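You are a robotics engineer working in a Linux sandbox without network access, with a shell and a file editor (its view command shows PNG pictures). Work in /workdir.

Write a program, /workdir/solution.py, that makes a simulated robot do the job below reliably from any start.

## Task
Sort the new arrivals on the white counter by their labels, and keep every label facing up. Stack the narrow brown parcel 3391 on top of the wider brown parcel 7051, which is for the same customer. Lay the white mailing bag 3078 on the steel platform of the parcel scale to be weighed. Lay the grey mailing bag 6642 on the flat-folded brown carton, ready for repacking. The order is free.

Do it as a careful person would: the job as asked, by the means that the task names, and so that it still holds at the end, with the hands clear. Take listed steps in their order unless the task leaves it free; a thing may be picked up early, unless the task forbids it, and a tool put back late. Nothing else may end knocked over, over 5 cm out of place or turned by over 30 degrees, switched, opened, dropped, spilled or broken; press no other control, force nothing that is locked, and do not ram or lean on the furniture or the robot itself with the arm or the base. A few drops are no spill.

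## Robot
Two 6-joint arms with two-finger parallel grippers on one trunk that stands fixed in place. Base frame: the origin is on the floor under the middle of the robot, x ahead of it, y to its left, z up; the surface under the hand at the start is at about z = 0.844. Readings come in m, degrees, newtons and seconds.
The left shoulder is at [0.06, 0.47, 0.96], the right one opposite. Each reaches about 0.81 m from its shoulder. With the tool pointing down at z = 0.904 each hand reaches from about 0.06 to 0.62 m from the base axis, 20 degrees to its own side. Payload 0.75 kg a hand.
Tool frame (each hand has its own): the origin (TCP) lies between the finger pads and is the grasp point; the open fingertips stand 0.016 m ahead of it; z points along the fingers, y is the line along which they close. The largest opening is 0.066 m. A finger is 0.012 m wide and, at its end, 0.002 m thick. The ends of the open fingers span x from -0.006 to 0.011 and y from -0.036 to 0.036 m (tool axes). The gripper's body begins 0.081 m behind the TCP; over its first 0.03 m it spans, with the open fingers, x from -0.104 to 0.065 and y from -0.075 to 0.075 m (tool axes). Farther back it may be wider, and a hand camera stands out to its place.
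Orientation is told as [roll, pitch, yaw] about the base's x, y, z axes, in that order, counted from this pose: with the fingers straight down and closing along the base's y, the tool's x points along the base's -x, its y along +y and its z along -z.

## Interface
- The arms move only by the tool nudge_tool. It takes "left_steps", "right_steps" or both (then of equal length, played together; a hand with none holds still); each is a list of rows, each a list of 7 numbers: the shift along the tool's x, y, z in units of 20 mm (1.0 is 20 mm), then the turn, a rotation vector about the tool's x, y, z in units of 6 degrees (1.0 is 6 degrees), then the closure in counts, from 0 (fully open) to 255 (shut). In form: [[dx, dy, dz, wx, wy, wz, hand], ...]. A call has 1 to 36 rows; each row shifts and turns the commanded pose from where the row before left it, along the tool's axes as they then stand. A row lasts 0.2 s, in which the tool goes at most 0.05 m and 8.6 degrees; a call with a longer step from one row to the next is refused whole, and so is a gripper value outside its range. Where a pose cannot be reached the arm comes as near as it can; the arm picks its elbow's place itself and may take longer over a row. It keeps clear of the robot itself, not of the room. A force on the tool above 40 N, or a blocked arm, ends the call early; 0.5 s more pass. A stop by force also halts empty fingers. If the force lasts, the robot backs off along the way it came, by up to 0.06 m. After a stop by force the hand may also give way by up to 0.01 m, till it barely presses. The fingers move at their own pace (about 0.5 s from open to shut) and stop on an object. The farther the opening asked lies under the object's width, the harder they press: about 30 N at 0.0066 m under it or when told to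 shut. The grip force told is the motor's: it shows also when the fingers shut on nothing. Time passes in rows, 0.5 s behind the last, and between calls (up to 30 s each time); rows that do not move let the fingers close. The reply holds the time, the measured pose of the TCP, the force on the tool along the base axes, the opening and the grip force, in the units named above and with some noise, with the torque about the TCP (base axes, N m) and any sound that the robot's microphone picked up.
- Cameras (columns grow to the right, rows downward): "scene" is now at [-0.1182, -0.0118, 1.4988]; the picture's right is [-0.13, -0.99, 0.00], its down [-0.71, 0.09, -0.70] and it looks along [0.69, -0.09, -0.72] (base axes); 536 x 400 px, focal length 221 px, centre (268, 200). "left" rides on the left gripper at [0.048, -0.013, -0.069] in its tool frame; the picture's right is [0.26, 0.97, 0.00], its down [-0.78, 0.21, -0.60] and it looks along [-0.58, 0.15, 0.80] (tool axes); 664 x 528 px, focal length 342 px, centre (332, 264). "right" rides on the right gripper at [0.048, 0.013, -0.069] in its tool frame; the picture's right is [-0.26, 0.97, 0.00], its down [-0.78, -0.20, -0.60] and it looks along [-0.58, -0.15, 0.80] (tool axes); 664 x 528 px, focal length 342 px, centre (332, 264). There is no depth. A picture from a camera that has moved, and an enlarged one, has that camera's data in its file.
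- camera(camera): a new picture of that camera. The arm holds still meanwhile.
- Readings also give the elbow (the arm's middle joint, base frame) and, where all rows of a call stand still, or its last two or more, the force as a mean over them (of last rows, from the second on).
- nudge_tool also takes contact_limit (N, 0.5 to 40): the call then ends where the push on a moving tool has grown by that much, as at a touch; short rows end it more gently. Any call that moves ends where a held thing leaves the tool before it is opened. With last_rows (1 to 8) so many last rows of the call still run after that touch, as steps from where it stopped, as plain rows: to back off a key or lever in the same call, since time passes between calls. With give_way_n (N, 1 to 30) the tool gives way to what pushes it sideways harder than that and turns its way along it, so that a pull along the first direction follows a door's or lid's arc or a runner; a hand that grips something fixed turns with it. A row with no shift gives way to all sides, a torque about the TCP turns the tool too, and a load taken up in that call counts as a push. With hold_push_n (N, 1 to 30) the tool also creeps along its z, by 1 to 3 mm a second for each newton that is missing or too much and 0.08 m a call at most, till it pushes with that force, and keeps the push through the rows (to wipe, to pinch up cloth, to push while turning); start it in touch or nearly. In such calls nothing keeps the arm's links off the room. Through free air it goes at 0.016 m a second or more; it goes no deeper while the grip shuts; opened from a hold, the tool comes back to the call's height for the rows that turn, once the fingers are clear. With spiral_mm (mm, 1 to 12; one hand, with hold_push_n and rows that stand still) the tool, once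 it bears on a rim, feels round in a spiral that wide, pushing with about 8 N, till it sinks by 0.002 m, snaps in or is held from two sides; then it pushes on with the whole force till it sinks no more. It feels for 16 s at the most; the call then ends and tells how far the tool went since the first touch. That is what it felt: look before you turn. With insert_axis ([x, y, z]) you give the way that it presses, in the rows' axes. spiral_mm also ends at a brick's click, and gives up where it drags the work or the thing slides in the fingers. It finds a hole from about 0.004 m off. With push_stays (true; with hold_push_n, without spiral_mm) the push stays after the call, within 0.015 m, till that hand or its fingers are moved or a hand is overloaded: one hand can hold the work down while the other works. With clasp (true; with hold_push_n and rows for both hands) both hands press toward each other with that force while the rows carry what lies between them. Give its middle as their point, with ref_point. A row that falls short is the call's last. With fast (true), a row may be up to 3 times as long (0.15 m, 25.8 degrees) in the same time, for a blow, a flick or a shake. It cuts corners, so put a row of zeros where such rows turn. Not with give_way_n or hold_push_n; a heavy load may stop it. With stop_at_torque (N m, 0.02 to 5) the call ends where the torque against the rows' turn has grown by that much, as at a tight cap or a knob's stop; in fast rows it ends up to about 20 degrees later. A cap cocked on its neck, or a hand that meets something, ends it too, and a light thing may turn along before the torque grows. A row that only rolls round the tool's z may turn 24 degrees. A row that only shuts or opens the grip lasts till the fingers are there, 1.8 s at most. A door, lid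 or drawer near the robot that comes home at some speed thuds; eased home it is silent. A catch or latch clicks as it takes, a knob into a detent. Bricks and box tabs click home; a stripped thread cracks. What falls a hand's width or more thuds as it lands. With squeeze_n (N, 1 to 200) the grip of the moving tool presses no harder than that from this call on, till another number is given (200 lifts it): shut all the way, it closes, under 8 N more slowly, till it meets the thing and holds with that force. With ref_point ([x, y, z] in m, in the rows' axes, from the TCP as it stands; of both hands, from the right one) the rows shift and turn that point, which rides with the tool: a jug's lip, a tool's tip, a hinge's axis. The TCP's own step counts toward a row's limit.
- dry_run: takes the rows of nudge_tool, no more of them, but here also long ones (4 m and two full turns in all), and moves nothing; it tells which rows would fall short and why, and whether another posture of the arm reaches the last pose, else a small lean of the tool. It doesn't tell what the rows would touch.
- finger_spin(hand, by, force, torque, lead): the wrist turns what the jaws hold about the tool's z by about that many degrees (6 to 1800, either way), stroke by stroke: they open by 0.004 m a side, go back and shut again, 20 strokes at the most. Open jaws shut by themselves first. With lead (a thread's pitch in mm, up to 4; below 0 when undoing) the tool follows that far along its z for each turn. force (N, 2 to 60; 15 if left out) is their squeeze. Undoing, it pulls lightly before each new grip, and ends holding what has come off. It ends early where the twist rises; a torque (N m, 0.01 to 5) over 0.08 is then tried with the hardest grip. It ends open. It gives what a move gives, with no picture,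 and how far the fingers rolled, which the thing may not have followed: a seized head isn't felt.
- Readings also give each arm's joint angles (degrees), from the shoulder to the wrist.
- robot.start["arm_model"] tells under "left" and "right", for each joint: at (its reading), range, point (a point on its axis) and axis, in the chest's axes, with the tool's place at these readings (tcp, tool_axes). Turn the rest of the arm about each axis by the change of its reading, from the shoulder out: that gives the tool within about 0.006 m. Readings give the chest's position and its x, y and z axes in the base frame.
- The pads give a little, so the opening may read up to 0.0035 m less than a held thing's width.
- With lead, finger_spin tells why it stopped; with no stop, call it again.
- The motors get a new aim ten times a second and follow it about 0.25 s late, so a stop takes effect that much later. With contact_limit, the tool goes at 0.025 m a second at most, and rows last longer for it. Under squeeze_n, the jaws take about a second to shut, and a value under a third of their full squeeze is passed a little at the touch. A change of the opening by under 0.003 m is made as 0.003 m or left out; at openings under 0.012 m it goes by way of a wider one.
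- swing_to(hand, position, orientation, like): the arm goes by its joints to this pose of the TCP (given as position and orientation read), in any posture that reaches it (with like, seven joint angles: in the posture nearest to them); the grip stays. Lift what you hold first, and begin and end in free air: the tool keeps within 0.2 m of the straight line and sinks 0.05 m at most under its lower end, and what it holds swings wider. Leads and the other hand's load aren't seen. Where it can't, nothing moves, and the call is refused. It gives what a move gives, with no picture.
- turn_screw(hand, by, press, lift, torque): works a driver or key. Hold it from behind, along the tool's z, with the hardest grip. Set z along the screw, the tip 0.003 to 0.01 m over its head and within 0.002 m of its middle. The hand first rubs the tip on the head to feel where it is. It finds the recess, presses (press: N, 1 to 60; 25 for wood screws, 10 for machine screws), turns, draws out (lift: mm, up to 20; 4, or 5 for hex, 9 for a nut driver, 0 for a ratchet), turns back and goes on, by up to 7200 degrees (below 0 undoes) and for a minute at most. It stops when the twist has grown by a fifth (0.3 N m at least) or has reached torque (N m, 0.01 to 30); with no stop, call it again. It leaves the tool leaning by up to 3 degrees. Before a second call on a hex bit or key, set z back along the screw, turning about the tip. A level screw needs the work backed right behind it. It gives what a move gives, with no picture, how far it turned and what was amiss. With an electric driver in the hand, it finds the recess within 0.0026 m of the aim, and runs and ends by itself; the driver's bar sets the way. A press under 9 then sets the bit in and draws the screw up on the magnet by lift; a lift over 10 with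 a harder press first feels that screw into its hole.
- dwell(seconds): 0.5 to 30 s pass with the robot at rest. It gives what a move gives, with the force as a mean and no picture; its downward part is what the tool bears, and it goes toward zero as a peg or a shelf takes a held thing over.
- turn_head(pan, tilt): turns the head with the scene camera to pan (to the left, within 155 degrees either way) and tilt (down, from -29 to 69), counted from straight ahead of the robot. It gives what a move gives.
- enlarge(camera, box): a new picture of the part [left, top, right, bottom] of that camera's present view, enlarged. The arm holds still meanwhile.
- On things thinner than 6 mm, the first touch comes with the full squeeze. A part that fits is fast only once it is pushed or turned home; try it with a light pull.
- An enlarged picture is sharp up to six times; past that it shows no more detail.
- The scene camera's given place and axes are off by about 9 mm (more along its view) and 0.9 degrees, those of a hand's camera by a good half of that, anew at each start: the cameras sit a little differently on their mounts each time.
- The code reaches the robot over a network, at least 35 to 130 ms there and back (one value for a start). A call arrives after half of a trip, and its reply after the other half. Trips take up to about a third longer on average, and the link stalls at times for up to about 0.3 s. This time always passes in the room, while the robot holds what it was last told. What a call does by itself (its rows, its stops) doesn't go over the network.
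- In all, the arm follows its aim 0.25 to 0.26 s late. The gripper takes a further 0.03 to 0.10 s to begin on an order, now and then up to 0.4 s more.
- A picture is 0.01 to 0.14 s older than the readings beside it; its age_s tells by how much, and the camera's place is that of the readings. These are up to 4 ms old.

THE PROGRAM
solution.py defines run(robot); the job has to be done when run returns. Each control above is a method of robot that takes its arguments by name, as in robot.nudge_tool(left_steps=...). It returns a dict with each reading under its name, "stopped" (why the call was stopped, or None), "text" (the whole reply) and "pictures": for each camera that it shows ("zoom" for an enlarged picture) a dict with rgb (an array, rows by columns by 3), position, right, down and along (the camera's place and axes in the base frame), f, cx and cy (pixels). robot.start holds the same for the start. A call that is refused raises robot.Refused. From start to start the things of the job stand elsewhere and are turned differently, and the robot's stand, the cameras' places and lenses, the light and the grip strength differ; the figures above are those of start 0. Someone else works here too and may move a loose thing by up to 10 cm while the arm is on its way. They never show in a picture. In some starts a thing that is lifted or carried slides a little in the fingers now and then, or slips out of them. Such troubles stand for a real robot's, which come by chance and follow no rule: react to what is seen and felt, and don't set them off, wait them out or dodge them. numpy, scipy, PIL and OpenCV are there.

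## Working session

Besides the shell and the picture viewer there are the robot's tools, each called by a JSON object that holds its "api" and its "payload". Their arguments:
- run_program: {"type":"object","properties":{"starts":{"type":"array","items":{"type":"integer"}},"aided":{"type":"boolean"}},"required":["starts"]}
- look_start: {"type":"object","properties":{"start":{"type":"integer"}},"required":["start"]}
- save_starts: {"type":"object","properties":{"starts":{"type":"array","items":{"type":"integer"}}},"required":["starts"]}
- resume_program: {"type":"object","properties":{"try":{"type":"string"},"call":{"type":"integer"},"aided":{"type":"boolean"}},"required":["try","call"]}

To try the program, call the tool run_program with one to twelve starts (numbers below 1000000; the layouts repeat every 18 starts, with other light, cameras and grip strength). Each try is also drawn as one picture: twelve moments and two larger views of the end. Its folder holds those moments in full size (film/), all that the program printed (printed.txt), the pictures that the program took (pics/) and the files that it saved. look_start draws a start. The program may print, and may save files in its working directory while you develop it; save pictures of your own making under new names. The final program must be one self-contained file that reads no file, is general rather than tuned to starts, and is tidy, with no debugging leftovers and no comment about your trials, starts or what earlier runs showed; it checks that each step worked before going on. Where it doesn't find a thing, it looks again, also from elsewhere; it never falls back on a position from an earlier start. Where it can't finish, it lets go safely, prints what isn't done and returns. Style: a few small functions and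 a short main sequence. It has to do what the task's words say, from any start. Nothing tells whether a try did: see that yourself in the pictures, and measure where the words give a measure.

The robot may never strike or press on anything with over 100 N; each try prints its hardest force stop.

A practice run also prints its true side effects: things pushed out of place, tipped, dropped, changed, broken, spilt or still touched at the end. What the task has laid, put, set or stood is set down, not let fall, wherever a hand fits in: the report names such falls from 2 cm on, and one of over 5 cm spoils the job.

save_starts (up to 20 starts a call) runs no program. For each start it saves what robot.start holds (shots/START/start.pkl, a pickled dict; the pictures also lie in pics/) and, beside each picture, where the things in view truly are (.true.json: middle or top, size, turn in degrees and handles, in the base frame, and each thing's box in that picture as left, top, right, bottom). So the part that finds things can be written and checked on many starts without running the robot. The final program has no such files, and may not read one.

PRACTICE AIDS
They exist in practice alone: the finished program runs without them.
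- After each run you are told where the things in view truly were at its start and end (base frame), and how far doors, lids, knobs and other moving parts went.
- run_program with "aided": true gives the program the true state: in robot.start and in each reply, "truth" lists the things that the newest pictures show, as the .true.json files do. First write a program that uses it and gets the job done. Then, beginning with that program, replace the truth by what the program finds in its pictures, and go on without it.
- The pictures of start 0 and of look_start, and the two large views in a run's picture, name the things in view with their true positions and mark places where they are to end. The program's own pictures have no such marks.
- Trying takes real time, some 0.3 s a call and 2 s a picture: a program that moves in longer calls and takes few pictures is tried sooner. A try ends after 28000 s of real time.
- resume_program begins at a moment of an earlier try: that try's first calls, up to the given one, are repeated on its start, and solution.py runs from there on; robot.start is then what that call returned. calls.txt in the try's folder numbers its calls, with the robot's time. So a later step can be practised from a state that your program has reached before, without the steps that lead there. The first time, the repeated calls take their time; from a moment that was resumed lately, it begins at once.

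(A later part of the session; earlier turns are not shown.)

View /workdir/v/a.png

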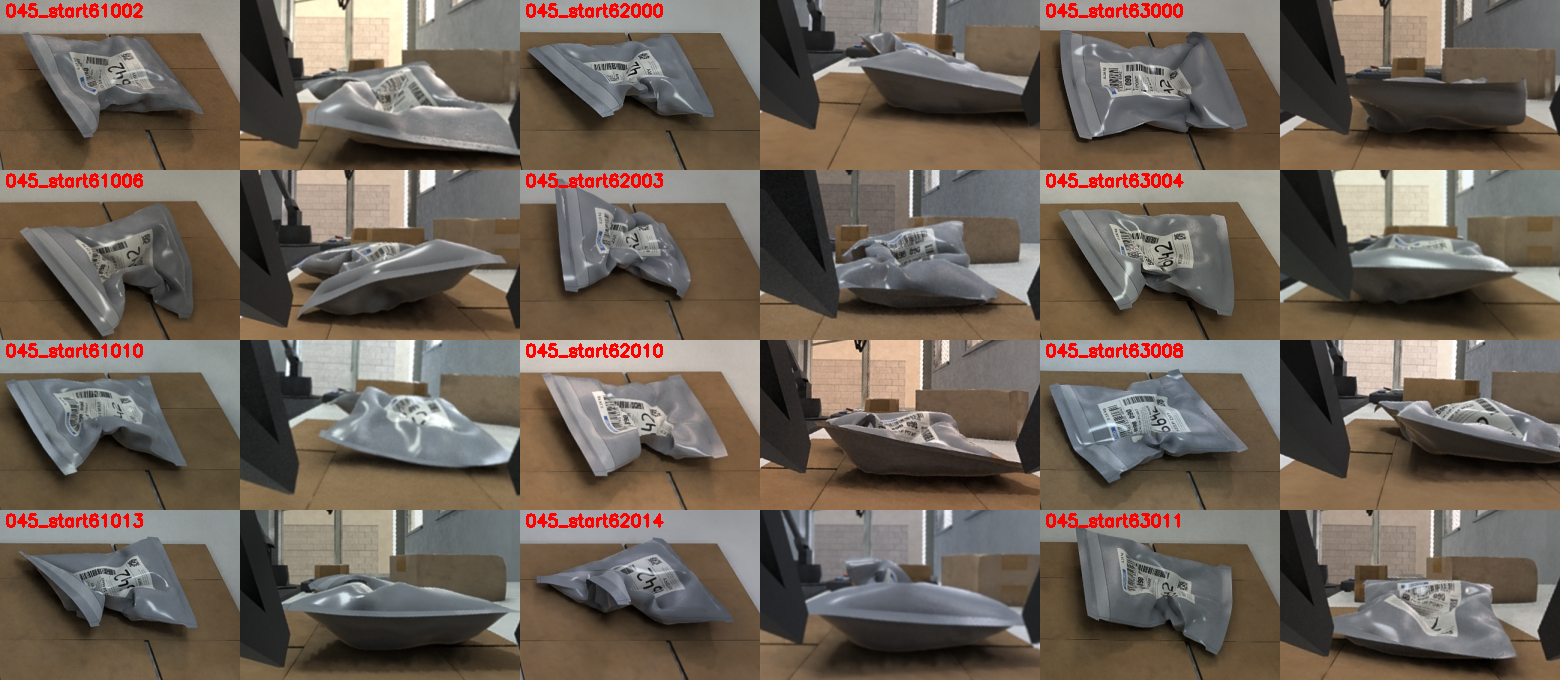

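```bash
cd /workdir && cat dev.py
```

```text
"""Sort the parcels and mailing bags on the counter, keeping their labels up."""
from collections import Counter, namedtuple
from contextlib import suppress

import cv2
import numpy as np
from scipy.optimize import differential_evolution
from scipy.spatial.transform import Rotation
def log(*a):  #D
    with open('log.txt', 'a') as f: print(*[np.round(x, 4).tolist() if isinstance(x, (np.ndarray, float)) else x for x in a], file=f)  #D

UP = np.array([0.0, 0.0, 1.0])
COUNTER = 0.844
PLATFORM = COUNTER + 0.044
# From the middle of the scale's platform to the row of its keys and display.
KEYS_AHEAD = 0.145

# Length, width and height; the label's size, place on the top and turn.
Box = namedtuple("Box", "size label")
NARROW = Box((0.164, 0.0595, 0.074), ((0.0877, 0.0506), (0.0146, 0.0004), -2.9))
WIDE = Box((0.199, 0.139, 0.094), ((0.13, 0.075), (-0.004, 0.021), -1.5))
CARTON = Box((0.36, 0.26, 0.006), None)
STACKED = COUNTER + WIDE.size[2]
# How high a bag's label lies, before and after the bag has been pinched.
FLAT_BAG, CREASED_BAG = 0.026, 0.042
# A pinched bag hangs less far than this under the hand.
CARRY = 0.17

# The middle of a thing's top, and the heading of its long side in degrees.
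Place = namedtuple("Place", "point yaw")

SHOULDERS = {"left": np.array([0.06, 0.47, 0.96]), "right": np.array([0.06, -0.47, 0.96])}
PARKED = {side: shoulder + [0.21, 0.0, 0.16] for side, shoulder in SHOULDERS.items()}
FINGERS_DOWN = np.diag([-1.0, 1.0, -1.0])
UPPER_ARM, FOREARM, HAND = 0.306, 0.3, 0.2
# From shoulder to wrist. Past the easy reach the joints' friction begins to read as a large force.
EASY_REACH, FULL_REACH = 0.582, 0.594
# Outline of an open fingertip in tool axes, beginning at its inner corner.
FINGERTIP = np.array([[0.006, 0.033, 0.016], [-0.004, 0.033, 0.016], [0.0, 0.045, 0.0], [0.0108, 0.0385, -0.0027]])
# The narrow parcel is gripped this far under its top and this far short of its middle.
GRIP_DEPTH, GRIP_SHORT = 0.018, 0.022
# One entry for each attempt at the parcel: how far to its side the fingers are aimed.
SIDESTEPS = (0.0, 0.0, 0.0, 0.002, -0.002, 0.004, -0.004)


class Setback(Exception):
    """A step did not work; the job has to be looked at afresh."""


class ForceStop(Setback):
    """A move was stopped by the force on the tool."""


# ---------------------------------------------------------------- geometry

def turned(roll, pitch, yaw):
    return Rotation.from_euler("xyz", np.stack([roll, pitch, yaw], axis=-1), degrees=True).as_matrix()


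def direction(heading):
    return turned(0, 0, heading)[:, 0]


def bearing(vector):
    return np.degrees(np.arctan2(vector[1], vector[0]))


def wrapped(angle, period=360):
    return (angle + period / 2) % period - period / 2


def apart(a, b):
    return np.hypot(*(a - b)[:2])


def lies_on(thing, support, tolerance):
    return bool(thing and support) and apart(thing.point, support.point) < tolerance


def wrist(side, point, axes):
    """The wrist's place, counted from the shoulder."""
    return point - HAND * axes[:, 2] - SHOULDERS[side]


def awkwardness(side, point, axes):
    """A cost for poses that are out of reach, or have the wrist nearly straight or fully bent."""
    arm = wrist(side, point, axes)
    span = min(np.linalg.norm(arm), FULL_REACH)
    droop = np.arccos((FOREARM ** 2 + span ** 2 - UPPER_ARM ** 2) / (2 * FOREARM * span))
    slope = np.arctan2(arm[2], np.hypot(*arm[:2])) - droop
    bend = np.degrees(np.arccos((direction(bearing(arm)) * np.cos(slope) + UP * np.sin(slope)) @ axes[:, 2]))
    stretch = 100 * (np.linalg.norm(arm) - span) + 40 * max(span - EASY_REACH, 0)
    return stretch + max(25 - bend, bend - 100, 0) / 12


# ---------------------------------------------------------------- seeing

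def disc(width):
    return cv2.getStructuringElement(cv2.MORPH_ELLIPSE, (width, width))


class View:
    """A picture with its geometry; shift corrects the camera's given place, and no arm shows where clear is set."""

    def __init__(self, picture, shift=0.0, clear=False):
        self.eye = np.array(picture["position"]) + shift
        self.axes = np.array([picture["right"], picture["down"], picture["along"]])
        self.f, self.centre = picture["f"], np.array([picture["cx"], picture["cy"]])
        self.rgb = cv2.GaussianBlur(picture["rgb"].astype(np.float32), (0, 0), 0.8) + 15
        self.grey = self.rgb.mean(axis=2)
        # Warmth is 0 on white and grey, over 0.2 on card, and unknown on black things such as the arms.
        self.warmth = np.log(self.rgb[..., 0] / self.rgb[..., 2])
        self.warmth -= np.percentile(self.warmth[self.grey >= np.percentile(self.grey, 60)], 35)
        black = (self.grey < 0.38 * np.percentile(self.grey, 90)) & (self.warmth < 0.2)
        black = cv2.morphologyEx(np.uint8(black & np.logical_not(clear)), cv2.MORPH_OPEN, disc(13))
        self.warmth[cv2.dilate(black, disc(5)) > 0] = np.nan

    def pixel(self, points):
        local = (points - self.eye) @ self.axes.T
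        return self.centre + self.f * local[..., :2] / np.maximum(local[..., 2:], 1e-3)

    def ray(self, pixel):
        return np.append((pixel - self.centre) / self.f, 1.0) @ self.axes

    def at_height(self, point, z):
        """What lies at height z on the line of sight through a point."""
        return self.eye + (point - self.eye) * (z - self.eye[2]) / (point[2] - self.eye[2])

    def read(self, layer, points):
        """The layer's values where a table of points shows; NaN out of view."""
        where = self.pixel(points).astype(np.float32)
        return cv2.remap(np.float32(layer), where, None, cv2.INTER_LINEAR, borderValue=np.nan)


def outline(size, middle=(0.0, 0.0), turn=0.0):
    """Points round a level rectangle, and the outward direction at each."""
    points, outward = [], []
    for axis, count in ((0, 4), (1, 8)):
        for sign in (-1, 1):
            for along in (np.arange(count) + 0.5) / count - 0.5:
                points.append(np.roll([sign / 2, along], axis) * size[:2])
                outward.append(np.roll([sign, 0.0], axis))
    level = turned(0, 0, turn)[:, :2].T
    return np.array(points) @ level + [*middle, 0.0], np.array(outward) @ level


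def likeness(view, box, poses, gaps):
    """How well a box shows at each pose (middle of the top, roll, pitch, yaw), 1 at the most.

    It is browner inside its silhouette than outside, and browner round its label than on it.
    """
    axes = turned(*poses[:, 3:].T).transpose(0, 2, 1)
    points, outward = (part @ axes for part in outline(box.size))
    points += poses[:, None, :3]
    side_shows = ((view.eye - points) * outward).sum(axis=2, keepdims=True) > 0
    points -= side_shows * box.size[2] * axes[:, None, 2]
    if box.label:
        rim, away = (part @ axes for part in outline(*box.label))
        points, outward = np.hstack([points, rim + poses[:, None, :3]]), np.hstack([outward, -away])
    steps = [view.read(view.warmth, points - gap * outward) - view.read(view.warmth, points + gap * outward)
             for gap in gaps]
    return np.tanh(np.nan_to_num(steps) / 0.2).mean(axis=(0, 2))


def fit(view, box, guess, spread, grain, batches=8):
    """The pose within guess +- spread at which a box shows best, and its likeness there."""
    guess, spread = np.array(guess, float), np.array(spread, float)

    def misfit(offsets, gaps=(grain, 3 * grain, 8 * grain)):
        return -likeness(view, box, guess + spread * offsets.T, gaps)

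    trials = np.random.default_rng(0).uniform(-1, 1, (batches, 2000, 6))
    rough = np.concatenate([misfit(batch.T, [8 * grain]) for batch in trials])
    best = differential_evolution(misfit, [(-1, 1)] * 6, init=np.vstack(trials)[np.argsort(rough)[:60]], seed=0,
                                  strategy="randtobest1bin", recombination=0.9, maxiter=120, tol=0.001,
                                  vectorized=True, updating="deferred", polish=False)
    return guess + spread * best.x, -best.fun


def search(view, box, top, slack, near=None):
    """The best level pose of a box with its top near a height, anywhere in reach or near a point."""
    middle, spread = ((0.54, 0.0), (0.34, 0.55)) if near is None else (near[:2], (0.13, 0.13))
    random = np.random.default_rng(0)
    poses = [*middle, top, 0, 0, 0] + random.uniform(-1, 1, (30, 2000, 6)) * [*spread, 0, 0, 0, 180]
    rough = np.concatenate([likeness(view, box, batch, [0.016]) for batch in poses])
    poses = np.vstack(poses)[np.argsort(-rough)[:200]]
    for stride in np.geomspace(1, 0.15, 12):
        trials = poses + stride * random.normal(size=(10, *poses.shape)) * [0.012, 0.012, 0, 0, 0, 9]
        trials[0] = poses
        scores = likeness(view, box, np.vstack(trials), (0.004, 0.012)).reshape(len(trials), -1)
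        poses = trials[scores.argmax(axis=0), np.arange(len(poses))]
    best = poses[scores.max(axis=0).argmax()]
    both_ways = [fit(view, box, best + [0, 0, 0, 0, 0, flip], [0.05, 0.04, slack, 0, 0, 10], 0.0015, 4)
                 for flip in (0, 180)]
    return max(both_ways, key=lambda found: found[1])


def find_box(view, box, least, bases=(COUNTER,), near=None):
    """The place of a box that stands on one of the given heights, or None."""
    place = None
    for top in np.add(bases, box.size[2]):
        pose, score = search(view, box, top, 0.006, near)
        log('find_box', box.size[0], top, pose, score)  #D
        if score > least:
            place, least = Place(view.at_height(pose[:3], top), pose[5]), score
    return place


def spots(view, mask, z):
    """The middles, at height z, of the patches in a mask."""
    _, _, stats, middles = cv2.connectedComponentsWithStats(cv2.morphologyEx(np.uint8(mask), cv2.MORPH_CLOSE, disc(7)))
    return [view.at_height(view.eye + view.ray(m), z) for m in middles[1:][stats[1:, cv2.CC_STAT_AREA] > 120]]


def find_platform(view):
    """The scale's platform, which lies behind its red switch and its blue tare key; else None."""
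    red = view.rgb[..., 0] > 1.75 * view.rgb[..., 1]
    blue = np.log(view.rgb[..., 2] / view.rgb[..., 0]) - np.log(np.median(view.rgb[..., 2] / view.rgb[..., 0])) > 0.4
    for switch in spots(view, red, PLATFORM - 0.01):
        for key in spots(view, blue, PLATFORM - 0.01):
            if abs(apart(switch, key) - 0.165) < 0.015:
                yaw = bearing(switch - key)
                log('keys', switch, key)  #D
                return Place((switch + key) / 2 + KEYS_AHEAD * direction(yaw - 90) + 0.01 * UP, yaw)
    return None


def printed_patches(view, plan):
    """Masks over a plan of the counter, one for each patch of print, the largest first."""
    textured = cv2.cornerMinEigenVal(np.log(view.grey), 7) > 0.018 ** 2
    ink = view.grey < 0.78 * cv2.morphologyEx(view.grey, cv2.MORPH_CLOSE, disc(9))
    by_arm = cv2.dilate(np.uint8(np.isnan(view.warmth)), disc(11)) > 0
    printed = np.uint8(view.read(textured & (cv2.dilate(np.uint8(ink), disc(11)) > 0) & ~by_arm, plan) > 0.5)
    printed = cv2.morphologyEx(cv2.morphologyEx(printed, cv2.MORPH_CLOSE, disc(13)), cv2.MORPH_OPEN, disc(13))
    _, patches, stats, _ = cv2.connectedComponentsWithStats(printed)
    areas = stats[1:, cv2.CC_STAT_AREA]
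    return [patches == index + 1 for index in np.argsort(-areas) if areas[index] > 400]


def bag_labels(view):
    """The labels that face up on bags, largest first: the place of each, and how white the film round it is."""
    x, y = np.mgrid[0.15:0.9:0.002, -0.7:0.7:0.002]
    plan = np.dstack([x, y, np.full_like(x, COUNTER + FLAT_BAG)])
    grey, warmth = view.read(view.grey, plan), view.read(view.warmth, plan)
    labels = []
    for label in printed_patches(view, plan):
        ring = cv2.dilate(np.uint8(label), disc(27)) > cv2.dilate(np.uint8(label), disc(11))
        shade = grey / np.nanpercentile(grey[label], 85)
        film = ring & (warmth < 0.17) & (shade > 0.35)
        log('  patch', plan[label].mean(0), label.sum(), film.sum() / ring.sum(), float(np.median(shade[film])) if film.any() else 0, float(np.median(warmth[film]) - np.nanmedian(warmth[label])) if film.any() else 0)  #D
        if film.sum() < 0.25 * ring.sum():
            continue
        share = film.sum() / np.isfinite(warmth[ring]).sum()
        tint = np.median(warmth[film]) - np.nanmedian(warmth[label])
        middle, (length, width), yaw = cv2.minAreaRect(np.float32(plan[label][:, :2]))
        place = Place(np.append(middle, plan[0, 0, 2]), yaw + 90 * (width > length))
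        # Card shows round the label of a bunched bag as round a parcel's; grey film is then told by its blue tint.
        on_bag = share > 0.7 or share > 0.35 and -0.12 < tint < -0.04
        if on_bag and not any(lies_on(place, other, 0.12) for other, _ in labels):
            labels.append((place, np.median(shade[film]) + 2 * tint))
    return labels


def find_bags(view, other_print):
    """The bags by their colour; print at the other points is none of theirs."""
    labels = [(place, whiteness) for place, whiteness in bag_labels(view)
              if all(apart(view.at_height(place.point, point[2]), point) > 0.07 for point in other_print)]
    labels = sorted(labels[:2], key=lambda label: label[1])
    if len(labels) == 2:
        return {"grey": labels[0][0], "white": labels[1][0]}
    return {"white" if whiteness > 0.85 else "grey": place for place, whiteness in labels}


def find_bag_near(view, bag):
    places = [Place(view.at_height(label.point, bag.point[2]), bag.yaw) for label, _ in bag_labels(view)]
    return next((place for place in places if lies_on(place, bag, 0.14)), None)


def find_things(view, creased):
    """All things of the job; `creased` holds the heading of each bag that has been pinched."""
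    narrow = find_box(view, NARROW, 0.5, (COUNTER, STACKED))
    on_top = narrow and narrow.point[2] > STACKED
    wide = find_box(view, WIDE, 0.3, near=narrow.point if on_top else None)
    platform = find_platform(view)
    display = [platform.point + KEYS_AHEAD * direction(platform.yaw + 90)] if platform else []
    bags = find_bags(view, display + [parcel.point for parcel in (narrow, wide) if parcel])
    for colour in bags.keys() & creased.keys():
        low, high = (Place(view.at_height(bags[colour].point, z + CREASED_BAG), creased[colour])
                     for z in (COUNTER, PLATFORM))
        bags[colour] = high if lies_on(high, platform, 0.12) else low
    return {"narrow": narrow, "wide": wide, "white": bags.get("white"), "platform": platform,
            "grey": bags.get("grey"), "carton": find_box(view, CARTON, 0.5)}


def stitch(tiles, f=900.0, size=(1600, 780)):
    """Join enlarged parts of one camera's view into one sharp picture."""
    cx, cy = size[0] / 2, size[1] / 2
    rgb = np.zeros((size[1], size[0], 3), np.uint8)
    for tile in tiles:
        k = f / tile["f"]
        warp = np.array([[k, 0, cx - k * tile["cx"]], [0, k, cy - k * tile["cy"]]])
        cv2.warpAffine(tile["rgb"], warp, size, dst=rgb, borderMode=cv2.BORDER_TRANSPARENT)
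    return dict(tiles[0], rgb=rgb, f=f, cx=cx, cy=cy)
< truncated lines 305-420 >
...= self.reachable(point, axes) - self.point
            if np.linalg.norm(error) < tolerance:
                break
            self.move(self.aim + 0.8 * error, axes, 0.015)

    def go(self, point, axes=None, tolerance=0.006):
        self.move(point, axes)
        self.trim(point, self.aim_axes, tolerance)

    def shut(self, squeeze):
        self.closure, self.taken_at = 255, (self.point, self.aim_axes)
        self.play([np.zeros(6)] * 3, squeeze_n=squeeze)

    def open(self):
        self.closure, self.taken_at = 0, None
        self.play([np.zeros(6)] * 3)

    def touch_down(self, lowest, press):
        """Sink in small steps, down to a height at most; tells whether something held the hand up before.

        That shows in that the hand lags by `press` metres, and followed less than half of the last such stretch.
        """
        heights, span = [self.point[2]], round(press / 0.004)
        while self.point[2] > lowest:
            try:
                self.glide(self.aim - 0.004 * UP, self.aim_axes, 0.01)
            except ForceStop:
                return True
            heights.append(self.point[2])
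            lagging = self.point[2] - self.aim[2] > press
            if lagging and len(heights) > span and heights[-1 - span] - heights[-1] < press / 2:
                return True
        return False

    def let_go(self):
        """Put back whatever the hand still holds, open it and lift it clear."""
        with suppress(Setback):
            if self.taken_at:
                point, axes = self.taken_at
                self.go(np.array([*point[:2], self.point[2]]), axes)
                self.move(point + 0.01 * UP, step=0.01)
                self.touch_down(point[2] - 0.02, 0.008)
        with suppress(Setback):
            self.open()
            self.move(np.array([*self.aim[:2], max(self.aim[2], 1.07)]), step=0.015)

    def park(self):
        self.reach = EASY_REACH
        self.move(PARKED[self.side], FINGERS_DOWN)

    def learn_fingers(self):
        """Show the camera its black fingers against several backgrounds, on the way aside."""
        for point in np.linspace(self.aim, PARKED[self.side], 4)[1:]:
            self.move(point, FINGERS_DOWN)
            self.look()

    def look(self):
        """The view of the hand's camera, placed by where the open fingertips show in it."""
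        picture = self.robot.camera(camera=self.side)["pictures"][self.side]
        self.brightest = np.maximum(self.brightest, picture["rgb"].max(axis=2))
        error = fingertip_error(View(picture), self.brightest, self.point, self.axes)
        log('look', self.axes.T @ error * 1000)  #D
        return View(picture, -error, self.brightest > 110)


# ---------------------------------------------------------------- the parcel

def leaning(heading, lean):
    """Tool axes with the fingers closing across a heading and leaning toward it."""
    return turned(0, -lean, heading) @ FINGERS_DOWN


def grip_point(top, heading):
    return top - GRIP_DEPTH * UP - GRIP_SHORT * direction(heading)


def stacking_pose(side, lean, wide):
    """Cost and heading of the best way to hold the narrow parcel over the wide one."""
    ways = []
    for heading in bearing(wide.point - SHOULDERS[side]) + np.arange(-60, 61, 4):
        over = grip_point(wide.point + (NARROW.size[2] + 0.03) * UP, heading)
        askew = abs(wrapped(heading - wide.yaw, 180))
        ways.append((awkwardness(side, over, leaning(heading, lean)) + askew / 120, heading))
    return min(ways)


def plan_stacking(narrow, wide):
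    """The arm, heading and lean that suit both the picking and the stacking."""
    plans = []
    for side, shoulder in SHOULDERS.items():
        for lean in range(20, 51, 5):
            stacking = stacking_pose(side, lean, wide)[0]
            for heading in (narrow.yaw, narrow.yaw + 180):
                twist = abs(wrapped(heading - bearing(narrow.point - shoulder)))
                picking = awkwardness(side, grip_point(narrow.point, heading) + 0.05 * UP, leaning(heading, lean))
                plans.append((stacking + 2 * picking + abs(lean - 30) / 40 + (twist / 100) ** 4, side, heading, lean))
    log('plan', min(plans))  #D
    return min(plans)[1:]


def line_up(arm, narrow, heading, lean, sidestep):
    """Steer the open fingers astride the parcel by the hand's camera; gives its place by this arm's readings.

    Each correction ends in the same straight descent, so that friction bears the same way as on the way in.
    """
    pose = np.array([*narrow.point, 0, 0, narrow.yaw])
    facing = wrapped(heading - narrow.yaw)
    axes, tips_ahead = leaning(heading, lean), FINGERTIP[0, 2] * np.sin(np.radians(lean))
    aim = grip_point(narrow.point, heading) + 0.09 * UP - 0.02 * direction(heading)
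    arm.move(aim + 0.08 * UP, axes)
    arm.look()
    for attempt in range(8):
        arm.move(aim + 0.035 * UP, axes)
        arm.move(aim, step=0.012)
        if arm.point[2] - arm.aim[2] > 0.014:
            raise Setback("a finger landed on the narrow parcel")
        spread = [0.015, 0.015, 0.01, 8, 8, 5] if attempt else [0.04, 0.04, 0.02, 9, 9, 10]
        pose, score = fit(arm.look(), NARROW, pose * [1, 1, 1, 0, 0, 1], spread, 0.0006 if attempt < 2 else 0.0004)
        if score < 0.3:
            raise Setback("the narrow parcel is not under the hand")
        level = turned(0, 0, pose[5] + facing)
        tips = arm.point + FINGERTIP[0, 2] * arm.axes[:, 2]
        offset = (tips - pose[:3]) @ turned(*pose[3:]) @ turned(0, 0, facing)
        error = [tips_ahead - GRIP_SHORT, sidestep, 0.01 if attempt else 0.022] - offset
        log('servo', pose, score, 'error', error * 1000)  #D
        if attempt > 1 and abs(error[0]) < 0.006 and abs(error[1]) < 0.0003 * (attempt + 1) and error[2] > -0.008:
            return Place(tips - level @ offset, pose[5] + facing)
        if attempt < 2:
            axes = turned(*np.clip(pose[3:5], -5, 5), pose[5]) @ leaning(facing, lean)
        aim = arm.aim + level @ error
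        arm.stretch_for(aim, axes)
    raise Setback("the fingers would not line up with the narrow parcel")


def pick_parcel(arm, parcel):
    if arm.touch_down(parcel.point[2] - GRIP_DEPTH + 0.002, 0.016):
        raise Setback("a finger landed on the narrow parcel")
    arm.shut(squeeze=20)
    if not 0.05 < arm.gap < 0.064:
        raise Setback("the fingers did not shut on the narrow parcel")


def stack_parcel(arms, head, narrow, wide, earlier):
    side, heading, lean = plan_stacking(narrow, wide)
    arm = arms[side]
    parcel = line_up(arm, narrow, heading, lean, SIDESTEPS[earlier])
    # The same parcel as the head sees it tells how far the head's camera is off.
    seen = find_box(head.glance(parcel.point), NARROW, 0.45, [narrow.point[2] - NARROW.size[2]], parcel.point)
    log('narrow by hand', parcel.point, 'survey', narrow.point, 'glance', *(seen or [None]))  #D
    if lies_on(narrow, seen, 0.015):
        seen = narrow
    if lies_on(parcel, seen or narrow, 0.04):
        head_error = (parcel.point - (seen or narrow).point) * [1, 1, 0]
        head.shift, wide = head.shift + head_error, Place(wide.point + head_error, wide.yaw)
    pick_parcel(arm, parcel)
    # Where the TCP is and how the tool stands, told from the middle of the parcel's top.
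    offset = (arm.point - parcel.point) @ turned(0, 0, parcel.yaw)
    hold = turned(0, 0, -parcel.yaw) @ arm.aim_axes
    height = arm.point[2] + STACKED + NARROW.size[2] - narrow.point[2]
    arm.move(arm.aim + 0.04 * UP, step=0.01)
    arm.go(np.array([*arm.point[:2], height + 0.035]))
    arm.reach = FULL_REACH
    for _ in range(3):
        yaw = turned(0, 0, stacking_pose(side, lean, wide)[1])
        goal = np.array([*(wide.point + yaw @ offset)[:2], height])
        arm.move(goal + (0.03 + arm.aim[2] - arm.point[2]) * UP, yaw @ hold, 0.02)
        arm.trim(goal + 0.03 * UP, yaw @ hold, 0.005)
        seen = find_box(head.glance(wide.point), WIDE, 0.25, near=wide.point)
        log('wide', wide.point, 'glance', *(seen or [None]))  #D
        if not seen or lies_on(wide, seen, 0.015):
            break
        wide = seen
    if apart(arm.point, goal) > 0.035:
        raise Setback("the wide parcel is out of reach")
    arm.move(goal + 0.014 * UP, step=0.008)
    if not arm.touch_down(height - 0.025, 0.008):
        raise Setback("the narrow parcel met nothing to stand on")
    arm.open()
    arm.move(arm.aim + 0.07 * UP - 0.02 * yaw[:, 0], step=0.012)


# ---------------------------------------------------------------- the bags

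def pinching_axes(side, point, along):
    """Tool axes that close across a bag's long side, leaning and turned no more than the reach demands."""
    ways = [(awkwardness(side, point + 0.006 * UP, leaning(along + askew, lean)) + lean / 60 + abs(askew) / 20,
             along + askew, lean) for askew in range(-90, 91, 10) for lean in range(0, 46, 3)]
    log('pinch', along, min(ways))  #D
    return leaning(*min(ways)[1:])


def bag_directions(side, bag):
    """Along a bag, away from the shoulder; and across it, away from the robot."""
    outward = bearing(bag.point - SHOULDERS[side])
    return direction(outward + wrapped(bag.yaw - outward, 180)), direction(wrapped(bag.yaw + 90, 180))


def pinch_bag(arm, head, bag, short):
    """Pinch up a fold of the bag, `short` of its middle toward its near long edge; gives the bag's place."""
    along, across = bag_directions(arm.side, bag)
    for _ in range(3):
        axes = pinching_axes(arm.side, bag.point - short * across, bearing(along))
        offset = -short * across - FINGERTIP[0, 2] * axes[:, 2] * [1, 1, 0]
        arm.move(bag.point + offset + 0.12 * UP, axes)
        arm.look()
        arm.move(bag.point + offset + 0.05 * UP, step=0.015)
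        seen = find_bag_near(head.glance(bag.point), bag)
        log('bag', bag.point, 'glance', *(seen or [None]))  #D
        if not seen or lies_on(bag, seen, 0.035):
            break
        bag = seen
    # The hand's camera sees only part of the label's length, but all of its width.
    seen = find_bag_near(arm.look(), bag)
    log('bag', bag.point, 'hand', *(seen or [None]))  #D
    if lies_on(bag, seen, 0.06):
        bag = Place(bag.point + (seen.point - bag.point) @ across * across, bag.yaw)
        arm.move(bag.point + offset + 0.085 * UP, step=0.015)
        arm.move(bag.point + offset + 0.05 * UP, step=0.015)
    arm.move(bag.point + offset, step=0.01)
    arm.touch_down(COUNTER - 0.01, 0.012)
    arm.shut(squeeze=30)
    return bag


def lay_bag(arm, head, bag, target, find_target):
    """Carry a lifted bag over its place, sweep its hanging side out flat, and let go once it lies."""
    along, across = bag_directions(arm.side, bag)
    pinch, axes = arm.taken_at
    offset = (pinch - bag.point) * [1, 1, 0] + 0.008 * along
    for _ in range(3):
        arm.move(target.point + offset + 0.085 * across + CARRY * UP, step=0.018)
        seen = find_target(head.glance(target.point - [0.04, 0, 0]))
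        log('target', target.point, 'glance', *(seen or [None]))  #D
        if not seen or lies_on(target, seen, 0.015):
            break
        target = seen
    for beyond, height, tilt in ((0.075, 0.13, 0), (-0.008, 0.078, 12), (0.018, 0.04, 12)):
        tilted = Rotation.from_rotvec(tilt * np.cross(UP, across), degrees=True).as_matrix() @ axes
        arm.move(target.point + offset + beyond * across + height * UP, tilted, 0.012)
    arm.open()
    arm.move(arm.aim + 0.12 * UP)


def move_bag(arms, head, colour, bag, support, creased, earlier):
    def find_support(view):
        return find_platform(view) if colour == "white" else find_box(view, CARTON, 0.3, near=support.point)

    arm = arms["left" if bag.point[1] + support.point[1] > 0 else "right"]
    flat = colour not in creased
    bag = pinch_bag(arm, head, bag, 0.044 + 0.004 * earlier if flat else 0.028)
    creased[colour] = bag.yaw
    arm.move(np.array([*arm.aim[:2], support.point[2] + CARRY + 0.01]), step=0.012)
    if arm.gap < 0.003 and lies_on(bag, find_bag_near(head.glance(bag.point), bag), 0.04):
        arm.open()
        if flat:
            del creased[colour]
        raise Setback(f"the fingers missed the {colour} bag")
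    lay_bag(arm, head, bag, support, find_support)


# ---------------------------------------------------------------- the job

# Each thing, what it belongs on, and how far from that one's middle it may lie.
JOBS = {"narrow": ("wide", 0.035), "white": ("platform", 0.06), "grey": ("carton", 0.08)}
WORDS = {"narrow": "parcel 3391 is not stacked on parcel 7051", "white": "bag 3078 is not on the scale",
         "grey": "bag 6642 is not on the folded carton"}
ATTEMPTS = len(SIDESTEPS)


def views(arms, head):
    """Views of the counter: ahead, with the head turned, and from each hand."""
    for pan, tilt in ((0, 47), (20, 44), (-20, 44)):
        head.turn(pan, tilt)
        yield head.panorama()
    for arm in arms.values():
        arm.move(np.array([0.36, 0.45 * SHOULDERS[arm.side][1], 1.2]), FINGERS_DOWN)
        view = arm.look()
        arm.park()
        yield view


def survey(arms, head, creased):
    """Where the things are, with the arms out of the way; None for those that show in no view."""
    for arm in arms.values():
        arm.park()
    things = {}
    for view in views(arms, head):
        things = {name: things.get(name) or place for name, place in find_things(view, creased).items()}
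        if all(things.values()):
            break
    for k, v in things.items(): log('THING', k, *(v or [None]))  #D
    return things


def work_on(arms, head, name, things, creased, earlier):
    thing, support = things[name], things[JOBS[name][0]]
    if name == "narrow":
        stack_parcel(arms, head, thing, support, earlier)
    else:
        move_bag(arms, head, name, thing, support, creased, earlier)


def run(robot):
    arms = {side: Arm(robot, side) for side in SHOULDERS}
    head, attempts, creased, undone = Head(robot), Counter(), {}, list(JOBS)
    for arm in arms.values():
        with suppress(Setback, robot.Refused):
            arm.learn_fingers()
    for _ in range(len(JOBS) * ATTEMPTS + 1):
        try:
            things = survey(arms, head, creased)
            undone = [name for name, (support, slack) in JOBS.items()
                      if not lies_on(things[name], things[support], slack)]
            doable = [name for name in undone if things[name] and things[JOBS[name][0]] and attempts[name] < ATTEMPTS]
            if not doable:
                break
            attempts[doable[0]] += 1
            work_on(arms, head, doable[0], things, creased, attempts[doable[0]] - 1)
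        except (Setback, robot.Refused) as why:
            print(f"Looking again: {why}")
            log('SETBACK', why)  #D
            for arm in arms.values():
                arm.let_go()
    print("Not done: " + "; ".join(WORDS[name] for name in undone) if undone else "All sorted.")
```

```bash
cd /workdir && ls && cat r3.py && cat wz.py && cat fin.py && cat sum.py && cat holds.sh
```

```text
ba.py
dev.py
dev_022.py
dev_025.py
dev_036.py
dev_old.py
fin.py
fq.py
ft.py
holds.sh
hv.py
hv2.py
hx.py
lb.py
lib.py
lm.py
mk.sh
mkp.sh
mont.py
nums.py
ov.py
p1.py
p10.py
p11.py
p12.py
p13.py
p14.py
p2.py
p3.py
p3b.py
p4.py
p5.py
p6.py
p7.py
p8.py
p9.py
pics
plans.py
ps.py
px.py
q1.py
q2.py
q3.py
q4.py
q5.py
r1.py
r2.py
r3.py
rel.py
rs.py
runs
shots
show.sh
solution.py
start0
stm.py
sum.py
sv.py
t1.py
t2.py
t3.py
t4.py
t5.py
t6.py
t7.py
t8.py
ts.py
ts2.py
tv.py
v
vis0.py
vision.py
wz.py

import os
VAR=int(os.getcwd().split('start')[1])//1000
PATHS={
 61:((0.075,0.13,0),(-0.008,0.078,0),(0.018,0.04,-12)),
 62:((0.075,0.13,0),(-0.008,0.078,12),(0.018,0.04,12),(0.018,0.034,-18)),
 63:((0.075,0.13,0),(-0.008,0.078,12),(0.018,0.04,12)),
}
SHORT={63:0.034}
def lay_bag(arm, head, bag, target, find_target):
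    along, across = bag_directions(arm.side, bag)
    pinch, axes = arm.taken_at
    offset = (pinch - bag.point) * [1, 1, 0] + 0.008 * along
    arm.move(target.point + offset + 0.085 * across + CARRY * UP, step=0.018)
    for beyond, height, tilt in PATHS[VAR]:
        tilted = Rotation.from_rotvec(tilt * np.cross(UP, across), degrees=True).as_matrix() @ axes
        arm.move(target.point + offset + beyond * across + height * UP, tilted, 0.012)
    arm.open()
    arm.move(arm.aim + 0.12 * UP)
_p=pinch_bag
def pinch_bag(arm,head,bag,short): return _p(arm,head,bag,SHORT.get(VAR,short))
def side(arms,p,name):
    a=arms['right']; a.reach=FULL_REACH
    a.move(np.array([0.3,p[1]-0.2,1.12]),leaning(90,45)); a.move(np.array([p[0],p[1]-0.22,0.91]),leaning(90,48))
    pic=a.robot.camera(camera='right')["pictures"]['right']
    v=View(pic)
    x,z=np.meshgrid(np.arange(-0.14,0.14,0.0006),np.arange(0.12,-0.05,-0.0006))
    P=np.dstack([p[0]+x,np.full_like(x,p[1]),0.85+z])
    im=cv2.remap(pic['rgb'],v.pixel(P).astype(np.float32),None,cv2.INTER_LINEAR)
    cv2.imwrite(name+'.png',im[...,::-1])
def run(robot):
    arms = {side: Arm(robot, side) for side in SHOULDERS};head=Head(robot)
    arms['right'].learn_fingers()
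    things=survey(arms,head,{})
    work_on(arms,head,'grey',things,{},0)
    arms['right'].park()
    p=things['carton'].point
    t=head.tile(head.plain.pixel(p-head.shift));v=View(t,head.shift);u=v.pixel(p+0.03*UP)
    cv2.imwrite('g0.png',cv2.getRectSubPix(t['rgb'],(400,283),(float(u[0]),float(u[1])))[...,::-1])
    side(arms,p,'side')
"""python3 wz.py RUN...: final look of both bags, cropped from the last panorama"""
import sys,glob,numpy as np,cv2,re
import dev,fin
ims=[]
for run in sys.argv[1:]:
  for d in sorted(glob.glob(f'runs/{run}_start*'),key=lambda d:int(d.split('start')[1])):
    P=fin.panos(d)
    p=dev.stitch(P[-1]); v=dev.View(p)
    L=open(d+'/log.txt').read()
    row=[]
    for k in ('platform','carton'):
        m=re.findall(r'THING %s \[(.*?)\]'%k,L)[-1]
        u=v.pixel(np.array(eval(m))).astype(int)
        im=cv2.getRectSubPix(p['rgb'],(380,300),(float(u[0]),float(u[1]-30)))
        row.append(cv2.resize(im,None,fx=0.66,fy=0.66,interpolation=cv2.INTER_AREA))
    im=np.hstack(row); cv2.putText(im,d[5:],(5,16),0,0.55,(0,0,255),2); ims.append(im)
while len(ims)%3: ims.append(ims[0]*0)
cv2.imwrite('v/wz.png',np.vstack([np.hstack(ims[i:i+3]) for i in range(0,len(ims),3)]))
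"""python3 fin.py RUN [out]: last straight-ahead panorama of each start, cropped"""
import sys,glob,json,numpy as np,cv2
import dev
def load(f):
    j=json.load(open(f[:-4]+'.json')); j['rgb']=cv2.imread(f); return j
def panos(d):
    fs=sorted(glob.glob(d+'/pics/*.png'),key=lambda f:int(f.split('/')[-1].split('_')[0])); out=[]
    for i,f in enumerate(fs):
        if f.endswith('scene.png') and i+6<len(fs)+0 and all(g.endswith('zoom.png') for g in fs[i+1:i+7]):
            T=[load(g) for g in fs[i+1:i+7]]
            if abs(T[0]['along'][1])<0.1: out.append(T)
    return out
if __name__=='__main__':
    ims=[]
    for d in sorted(glob.glob(f'runs/{sys.argv[1]}_start*'),key=lambda d:int(d.split('start')[1])):
        if len(sys.argv)>2 and d.split('start')[1] not in sys.argv[2:]: continue
        p=dev.stitch(panos(d)[-1]); im=p['rgb'][100:700,100:1500]
        im=cv2.resize(im,None,fx=0.68,fy=0.68,interpolation=cv2.INTER_AREA)
        cv2.putText(im,d[5:],(5,20),0,0.7,(0,0,255),2); ims.append(im)
    if len(ims)%2: ims.append(ims[0]*0)
    cv2.imwrite('v/fin.png',np.vstack([np.hstack(ims[i:i+2]) for i in range(0,len(ims),2)]))
import sys,glob,re
r=sys.argv[1]
for d in sorted(glob.glob(f'runs/{r}_start*'),key=lambda d:int(d.split('start')[1])):
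    L=open(d+'/log.txt').read().splitlines()
    print(d[5:],'|',' / '.join(l[:90] for l in open(d+'/printed.txt').read().splitlines()[:8]),'| servo',sum(l.startswith('servo') for l in L),'pano',sum(l.startswith('panorama') for l in L),'pinch',sum(l.startswith('pinch') for l in L),'maxF',max(sum(float(x)**2 for x in re.search(r'F \[(.*?)\]',l).group(1).split(','))**.5 for l in L if ' F [' in l).__round__())
for f in runs/$1_*/log.txt; do echo -n "$(dirname ${f:5}): "; grep -o 'gap [0-9.]* [0-9.]*' $f | awk '{s=($2<0.03)?1:0; if(s&&!p){printf " | "; n=0} if(s&&(n<4)){printf "%s/%d ",$2*1000,$3} n++; p=s}'; echo; done
```

```bash
cd /workdir && sed -n 300,425p dev.py
```

```text
        k = f / tile["f"]
        warp = np.array([[k, 0, cx - k * tile["cx"]], [0, k, cy - k * tile["cy"]]])
        cv2.warpAffine(tile["rgb"], warp, size, dst=rgb, borderMode=cv2.BORDER_TRANSPARENT)
    return dict(tiles[0], rgb=rgb, f=f, cx=cx, cy=cy)


def fingertip_error(view, brightest, point, axes):
    """How far a hand's camera sees the open fingertips from where they are, in the base frame."""
    grey = np.float32(np.clip(brightest, 70, 140))
    rays = []
    for sign in (-1, 1):
        corners = view.pixel(point + (FINGERTIP * [1, sign, 1]) @ axes.T)
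        wedge = np.full((41, 41), 255, np.uint8)
        cv2.fillConvexPoly(wedge, cv2.convexHull(np.int32(16 * (corners - corners[0] + 20))), 0, cv2.LINE_AA, 4)
        left, top = np.int32(corners[0]) - 90
        match = cv2.matchTemplate(grey[top:top + 180, left:left + 180], np.float32(wedge), cv2.TM_CCOEFF)
        rays.append(view.ray(np.add(cv2.minMaxLoc(match)[3], (left + 20, top + 20))))
    depths = np.linalg.lstsq(np.column_stack([-rays[0], rays[1]]), 2 * FINGERTIP[0, 1] * axes[:, 1], rcond=None)[0]
    return view.eye + depths @ rays / 2 - point - axes @ (FINGERTIP[0] * [1, 0, 1])


class Head:
    """The scene camera."""

    def __init__(self, robot):
        self.robot, self.shift, self.plain = robot, np.zeros(3), None

    def turn(self, pan, tilt):
        self.robot.turn_head(pan=pan, tilt=tilt)
        self.plain = View(self.robot.camera(camera="scene")["pictures"]["scene"])

    def tile(self, pixel):
        half = self.plain.f * np.array([0.28, 0.209])
        pixel = np.clip(pixel, half, 2 * self.plain.centre - half)
        box = [int(edge) for edge in (*(pixel - half), *(pixel + half))]
        return self.robot.enlarge(camera="scene", box=box)["pictures"]["zoom"]

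    def glance(self, point):
        log('glance', self.shift)  #D
        return View(self.tile(self.plain.pixel(point - self.shift)), self.shift)

    def panorama(self):
        """A sharp view of the counter, with the camera's distance corrected by the carton's known size."""
        picture = stitch([self.tile(self.plain.centre + self.plain.f * np.array([u, v]))
                          for v in (-0.2, 0.2) for u in (-0.53, 0, 0.53)])
        top = COUNTER + CARTON.size[2]
        pose, score = search(View(picture, self.shift), CARTON, top, 0.04)
        if score > 0.6:
            self.shift = self.shift + self.plain.axes[2] * (top - pose[2]) / self.plain.axes[2, 2]
        log('panorama', pose, score, self.shift)  #D
        return View(picture, self.shift)


# ---------------------------------------------------------------- moving

class Arm:
    """One arm: aim and aim_axes are its commanded pose, point and axes the measured one."""

    def __init__(self, robot, side):
        self.robot, self.side, self.reach = robot, side, EASY_REACH
        self.closure, self.taken_at = 0, None
        self.note(robot.start)
        self.aim, self.aim_axes = self.point, self.axes
        self.brightest = robot.start["pictures"][side]["rgb"].max(axis=2)

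    def note(self, reply):
        self.point = np.array(reply[f"{self.side}_position"])
        self.axes = turned(*reply[f"{self.side}_orientation"]) @ FINGERS_DOWN
        self.gap = reply[f"{self.side}_finger_gap"]

    def play(self, rows, **options):
        for first in range(0, len(rows), 36):
            steps = [[*map(float, row), self.closure] for row in rows[first:first + 36]]
            reply = self.robot.nudge_tool(**{f"{self.side}_steps": steps}, **options)
            self.note(reply)
            log(' ', self.side[0], reply['time_s'], 'aim', self.aim, 'err', np.round((self.point - self.aim) * 1000, 1), np.round(Rotation.from_matrix(self.axes @ self.aim_axes.T).as_rotvec(degrees=True), 1), 'F', reply[self.side + '_force'], 'gap', self.gap, reply[self.side + '_gripper_force'], 'q', [round(q) for q in reply[self.side + '_joint angles']], reply['stopped'] or '', [(k, v) for k, v in reply.items() if 'reach' in k or 'sound' in k or 'micro' in k or 'hear' in k] or '')  #D
            if reply["stopped"] or any("out of reach" in key for key in reply):
                self.aim, self.aim_axes = self.point, self.axes
            if reply["stopped"]:
                if "left the tool" in reply["stopped"]:
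                    self.taken_at = None
                raise (ForceStop if "force" in reply["stopped"] else Setback)(reply["stopped"])

    def reachable(self, point, axes):
        """The point, drawn level toward the shoulder as far as the arm's reach demands."""
        arm = wrist(self.side, point, axes)
        excess = np.hypot(*arm[:2]) - np.sqrt(self.reach ** 2 - arm[2] ** 2)
        return point - max(excess, 0.0) * direction(bearing(arm))

    def stretch_for(self, point, axes):
        """Go past the easy reach, as far as this pose needs it."""
        self.reach = np.clip(np.linalg.norm(wrist(self.side, point, axes)), EASY_REACH, FULL_REACH)

    def glide(self, point, axes, step):
        """Command a straight move, bent where it would leave the arm's reach."""
        turn = Rotation.from_matrix(self.aim_axes.T @ axes).as_rotvec()
        count = 1 + int(max(np.linalg.norm(point - self.aim) / step, np.degrees(np.linalg.norm(turn)) / 5.5))
        rows = []
        for goal in np.linspace(self.aim, point, count + 1)[1:]:
            ahead = self.aim_axes @ Rotation.from_rotvec(turn / count).as_matrix()
            goal = self.reachable(goal, ahead)
            rows.append([*((goal - self.aim) @ self.aim_axes / 0.02), *(np.degrees(turn) / count / 6)])
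            self.aim, self.aim_axes = goal, ahead
        self.play(rows)

    def move(self, point, axes=None, step=0.028):
        """Glide; where the arm is stopped nearly straight, go on once more with the elbow bent further."""
        axes = self.aim_axes if axes is None else axes
        try:
            self.glide(point, axes, step)
        except ForceStop:
            if np.linalg.norm(wrist(self.side, self.point, self.axes)) < self.reach - 0.02:
                raise
            self.reach -= 0.01
            self.glide(point, axes, step)

    def trim(self, point, axes, tolerance, tries=4):
        """Take out what sag and friction leave between the measured pose and the wanted one."""
        for _ in range(tries):
            error = self.reachable(point, axes) - self.point
            if np.linalg.norm(error) < tolerance:
                break
            self.move(self.aim + 0.8 * error, axes, 0.015)

    def go(self, point, axes=None, tolerance=0.006):
        self.move(point, axes)
```

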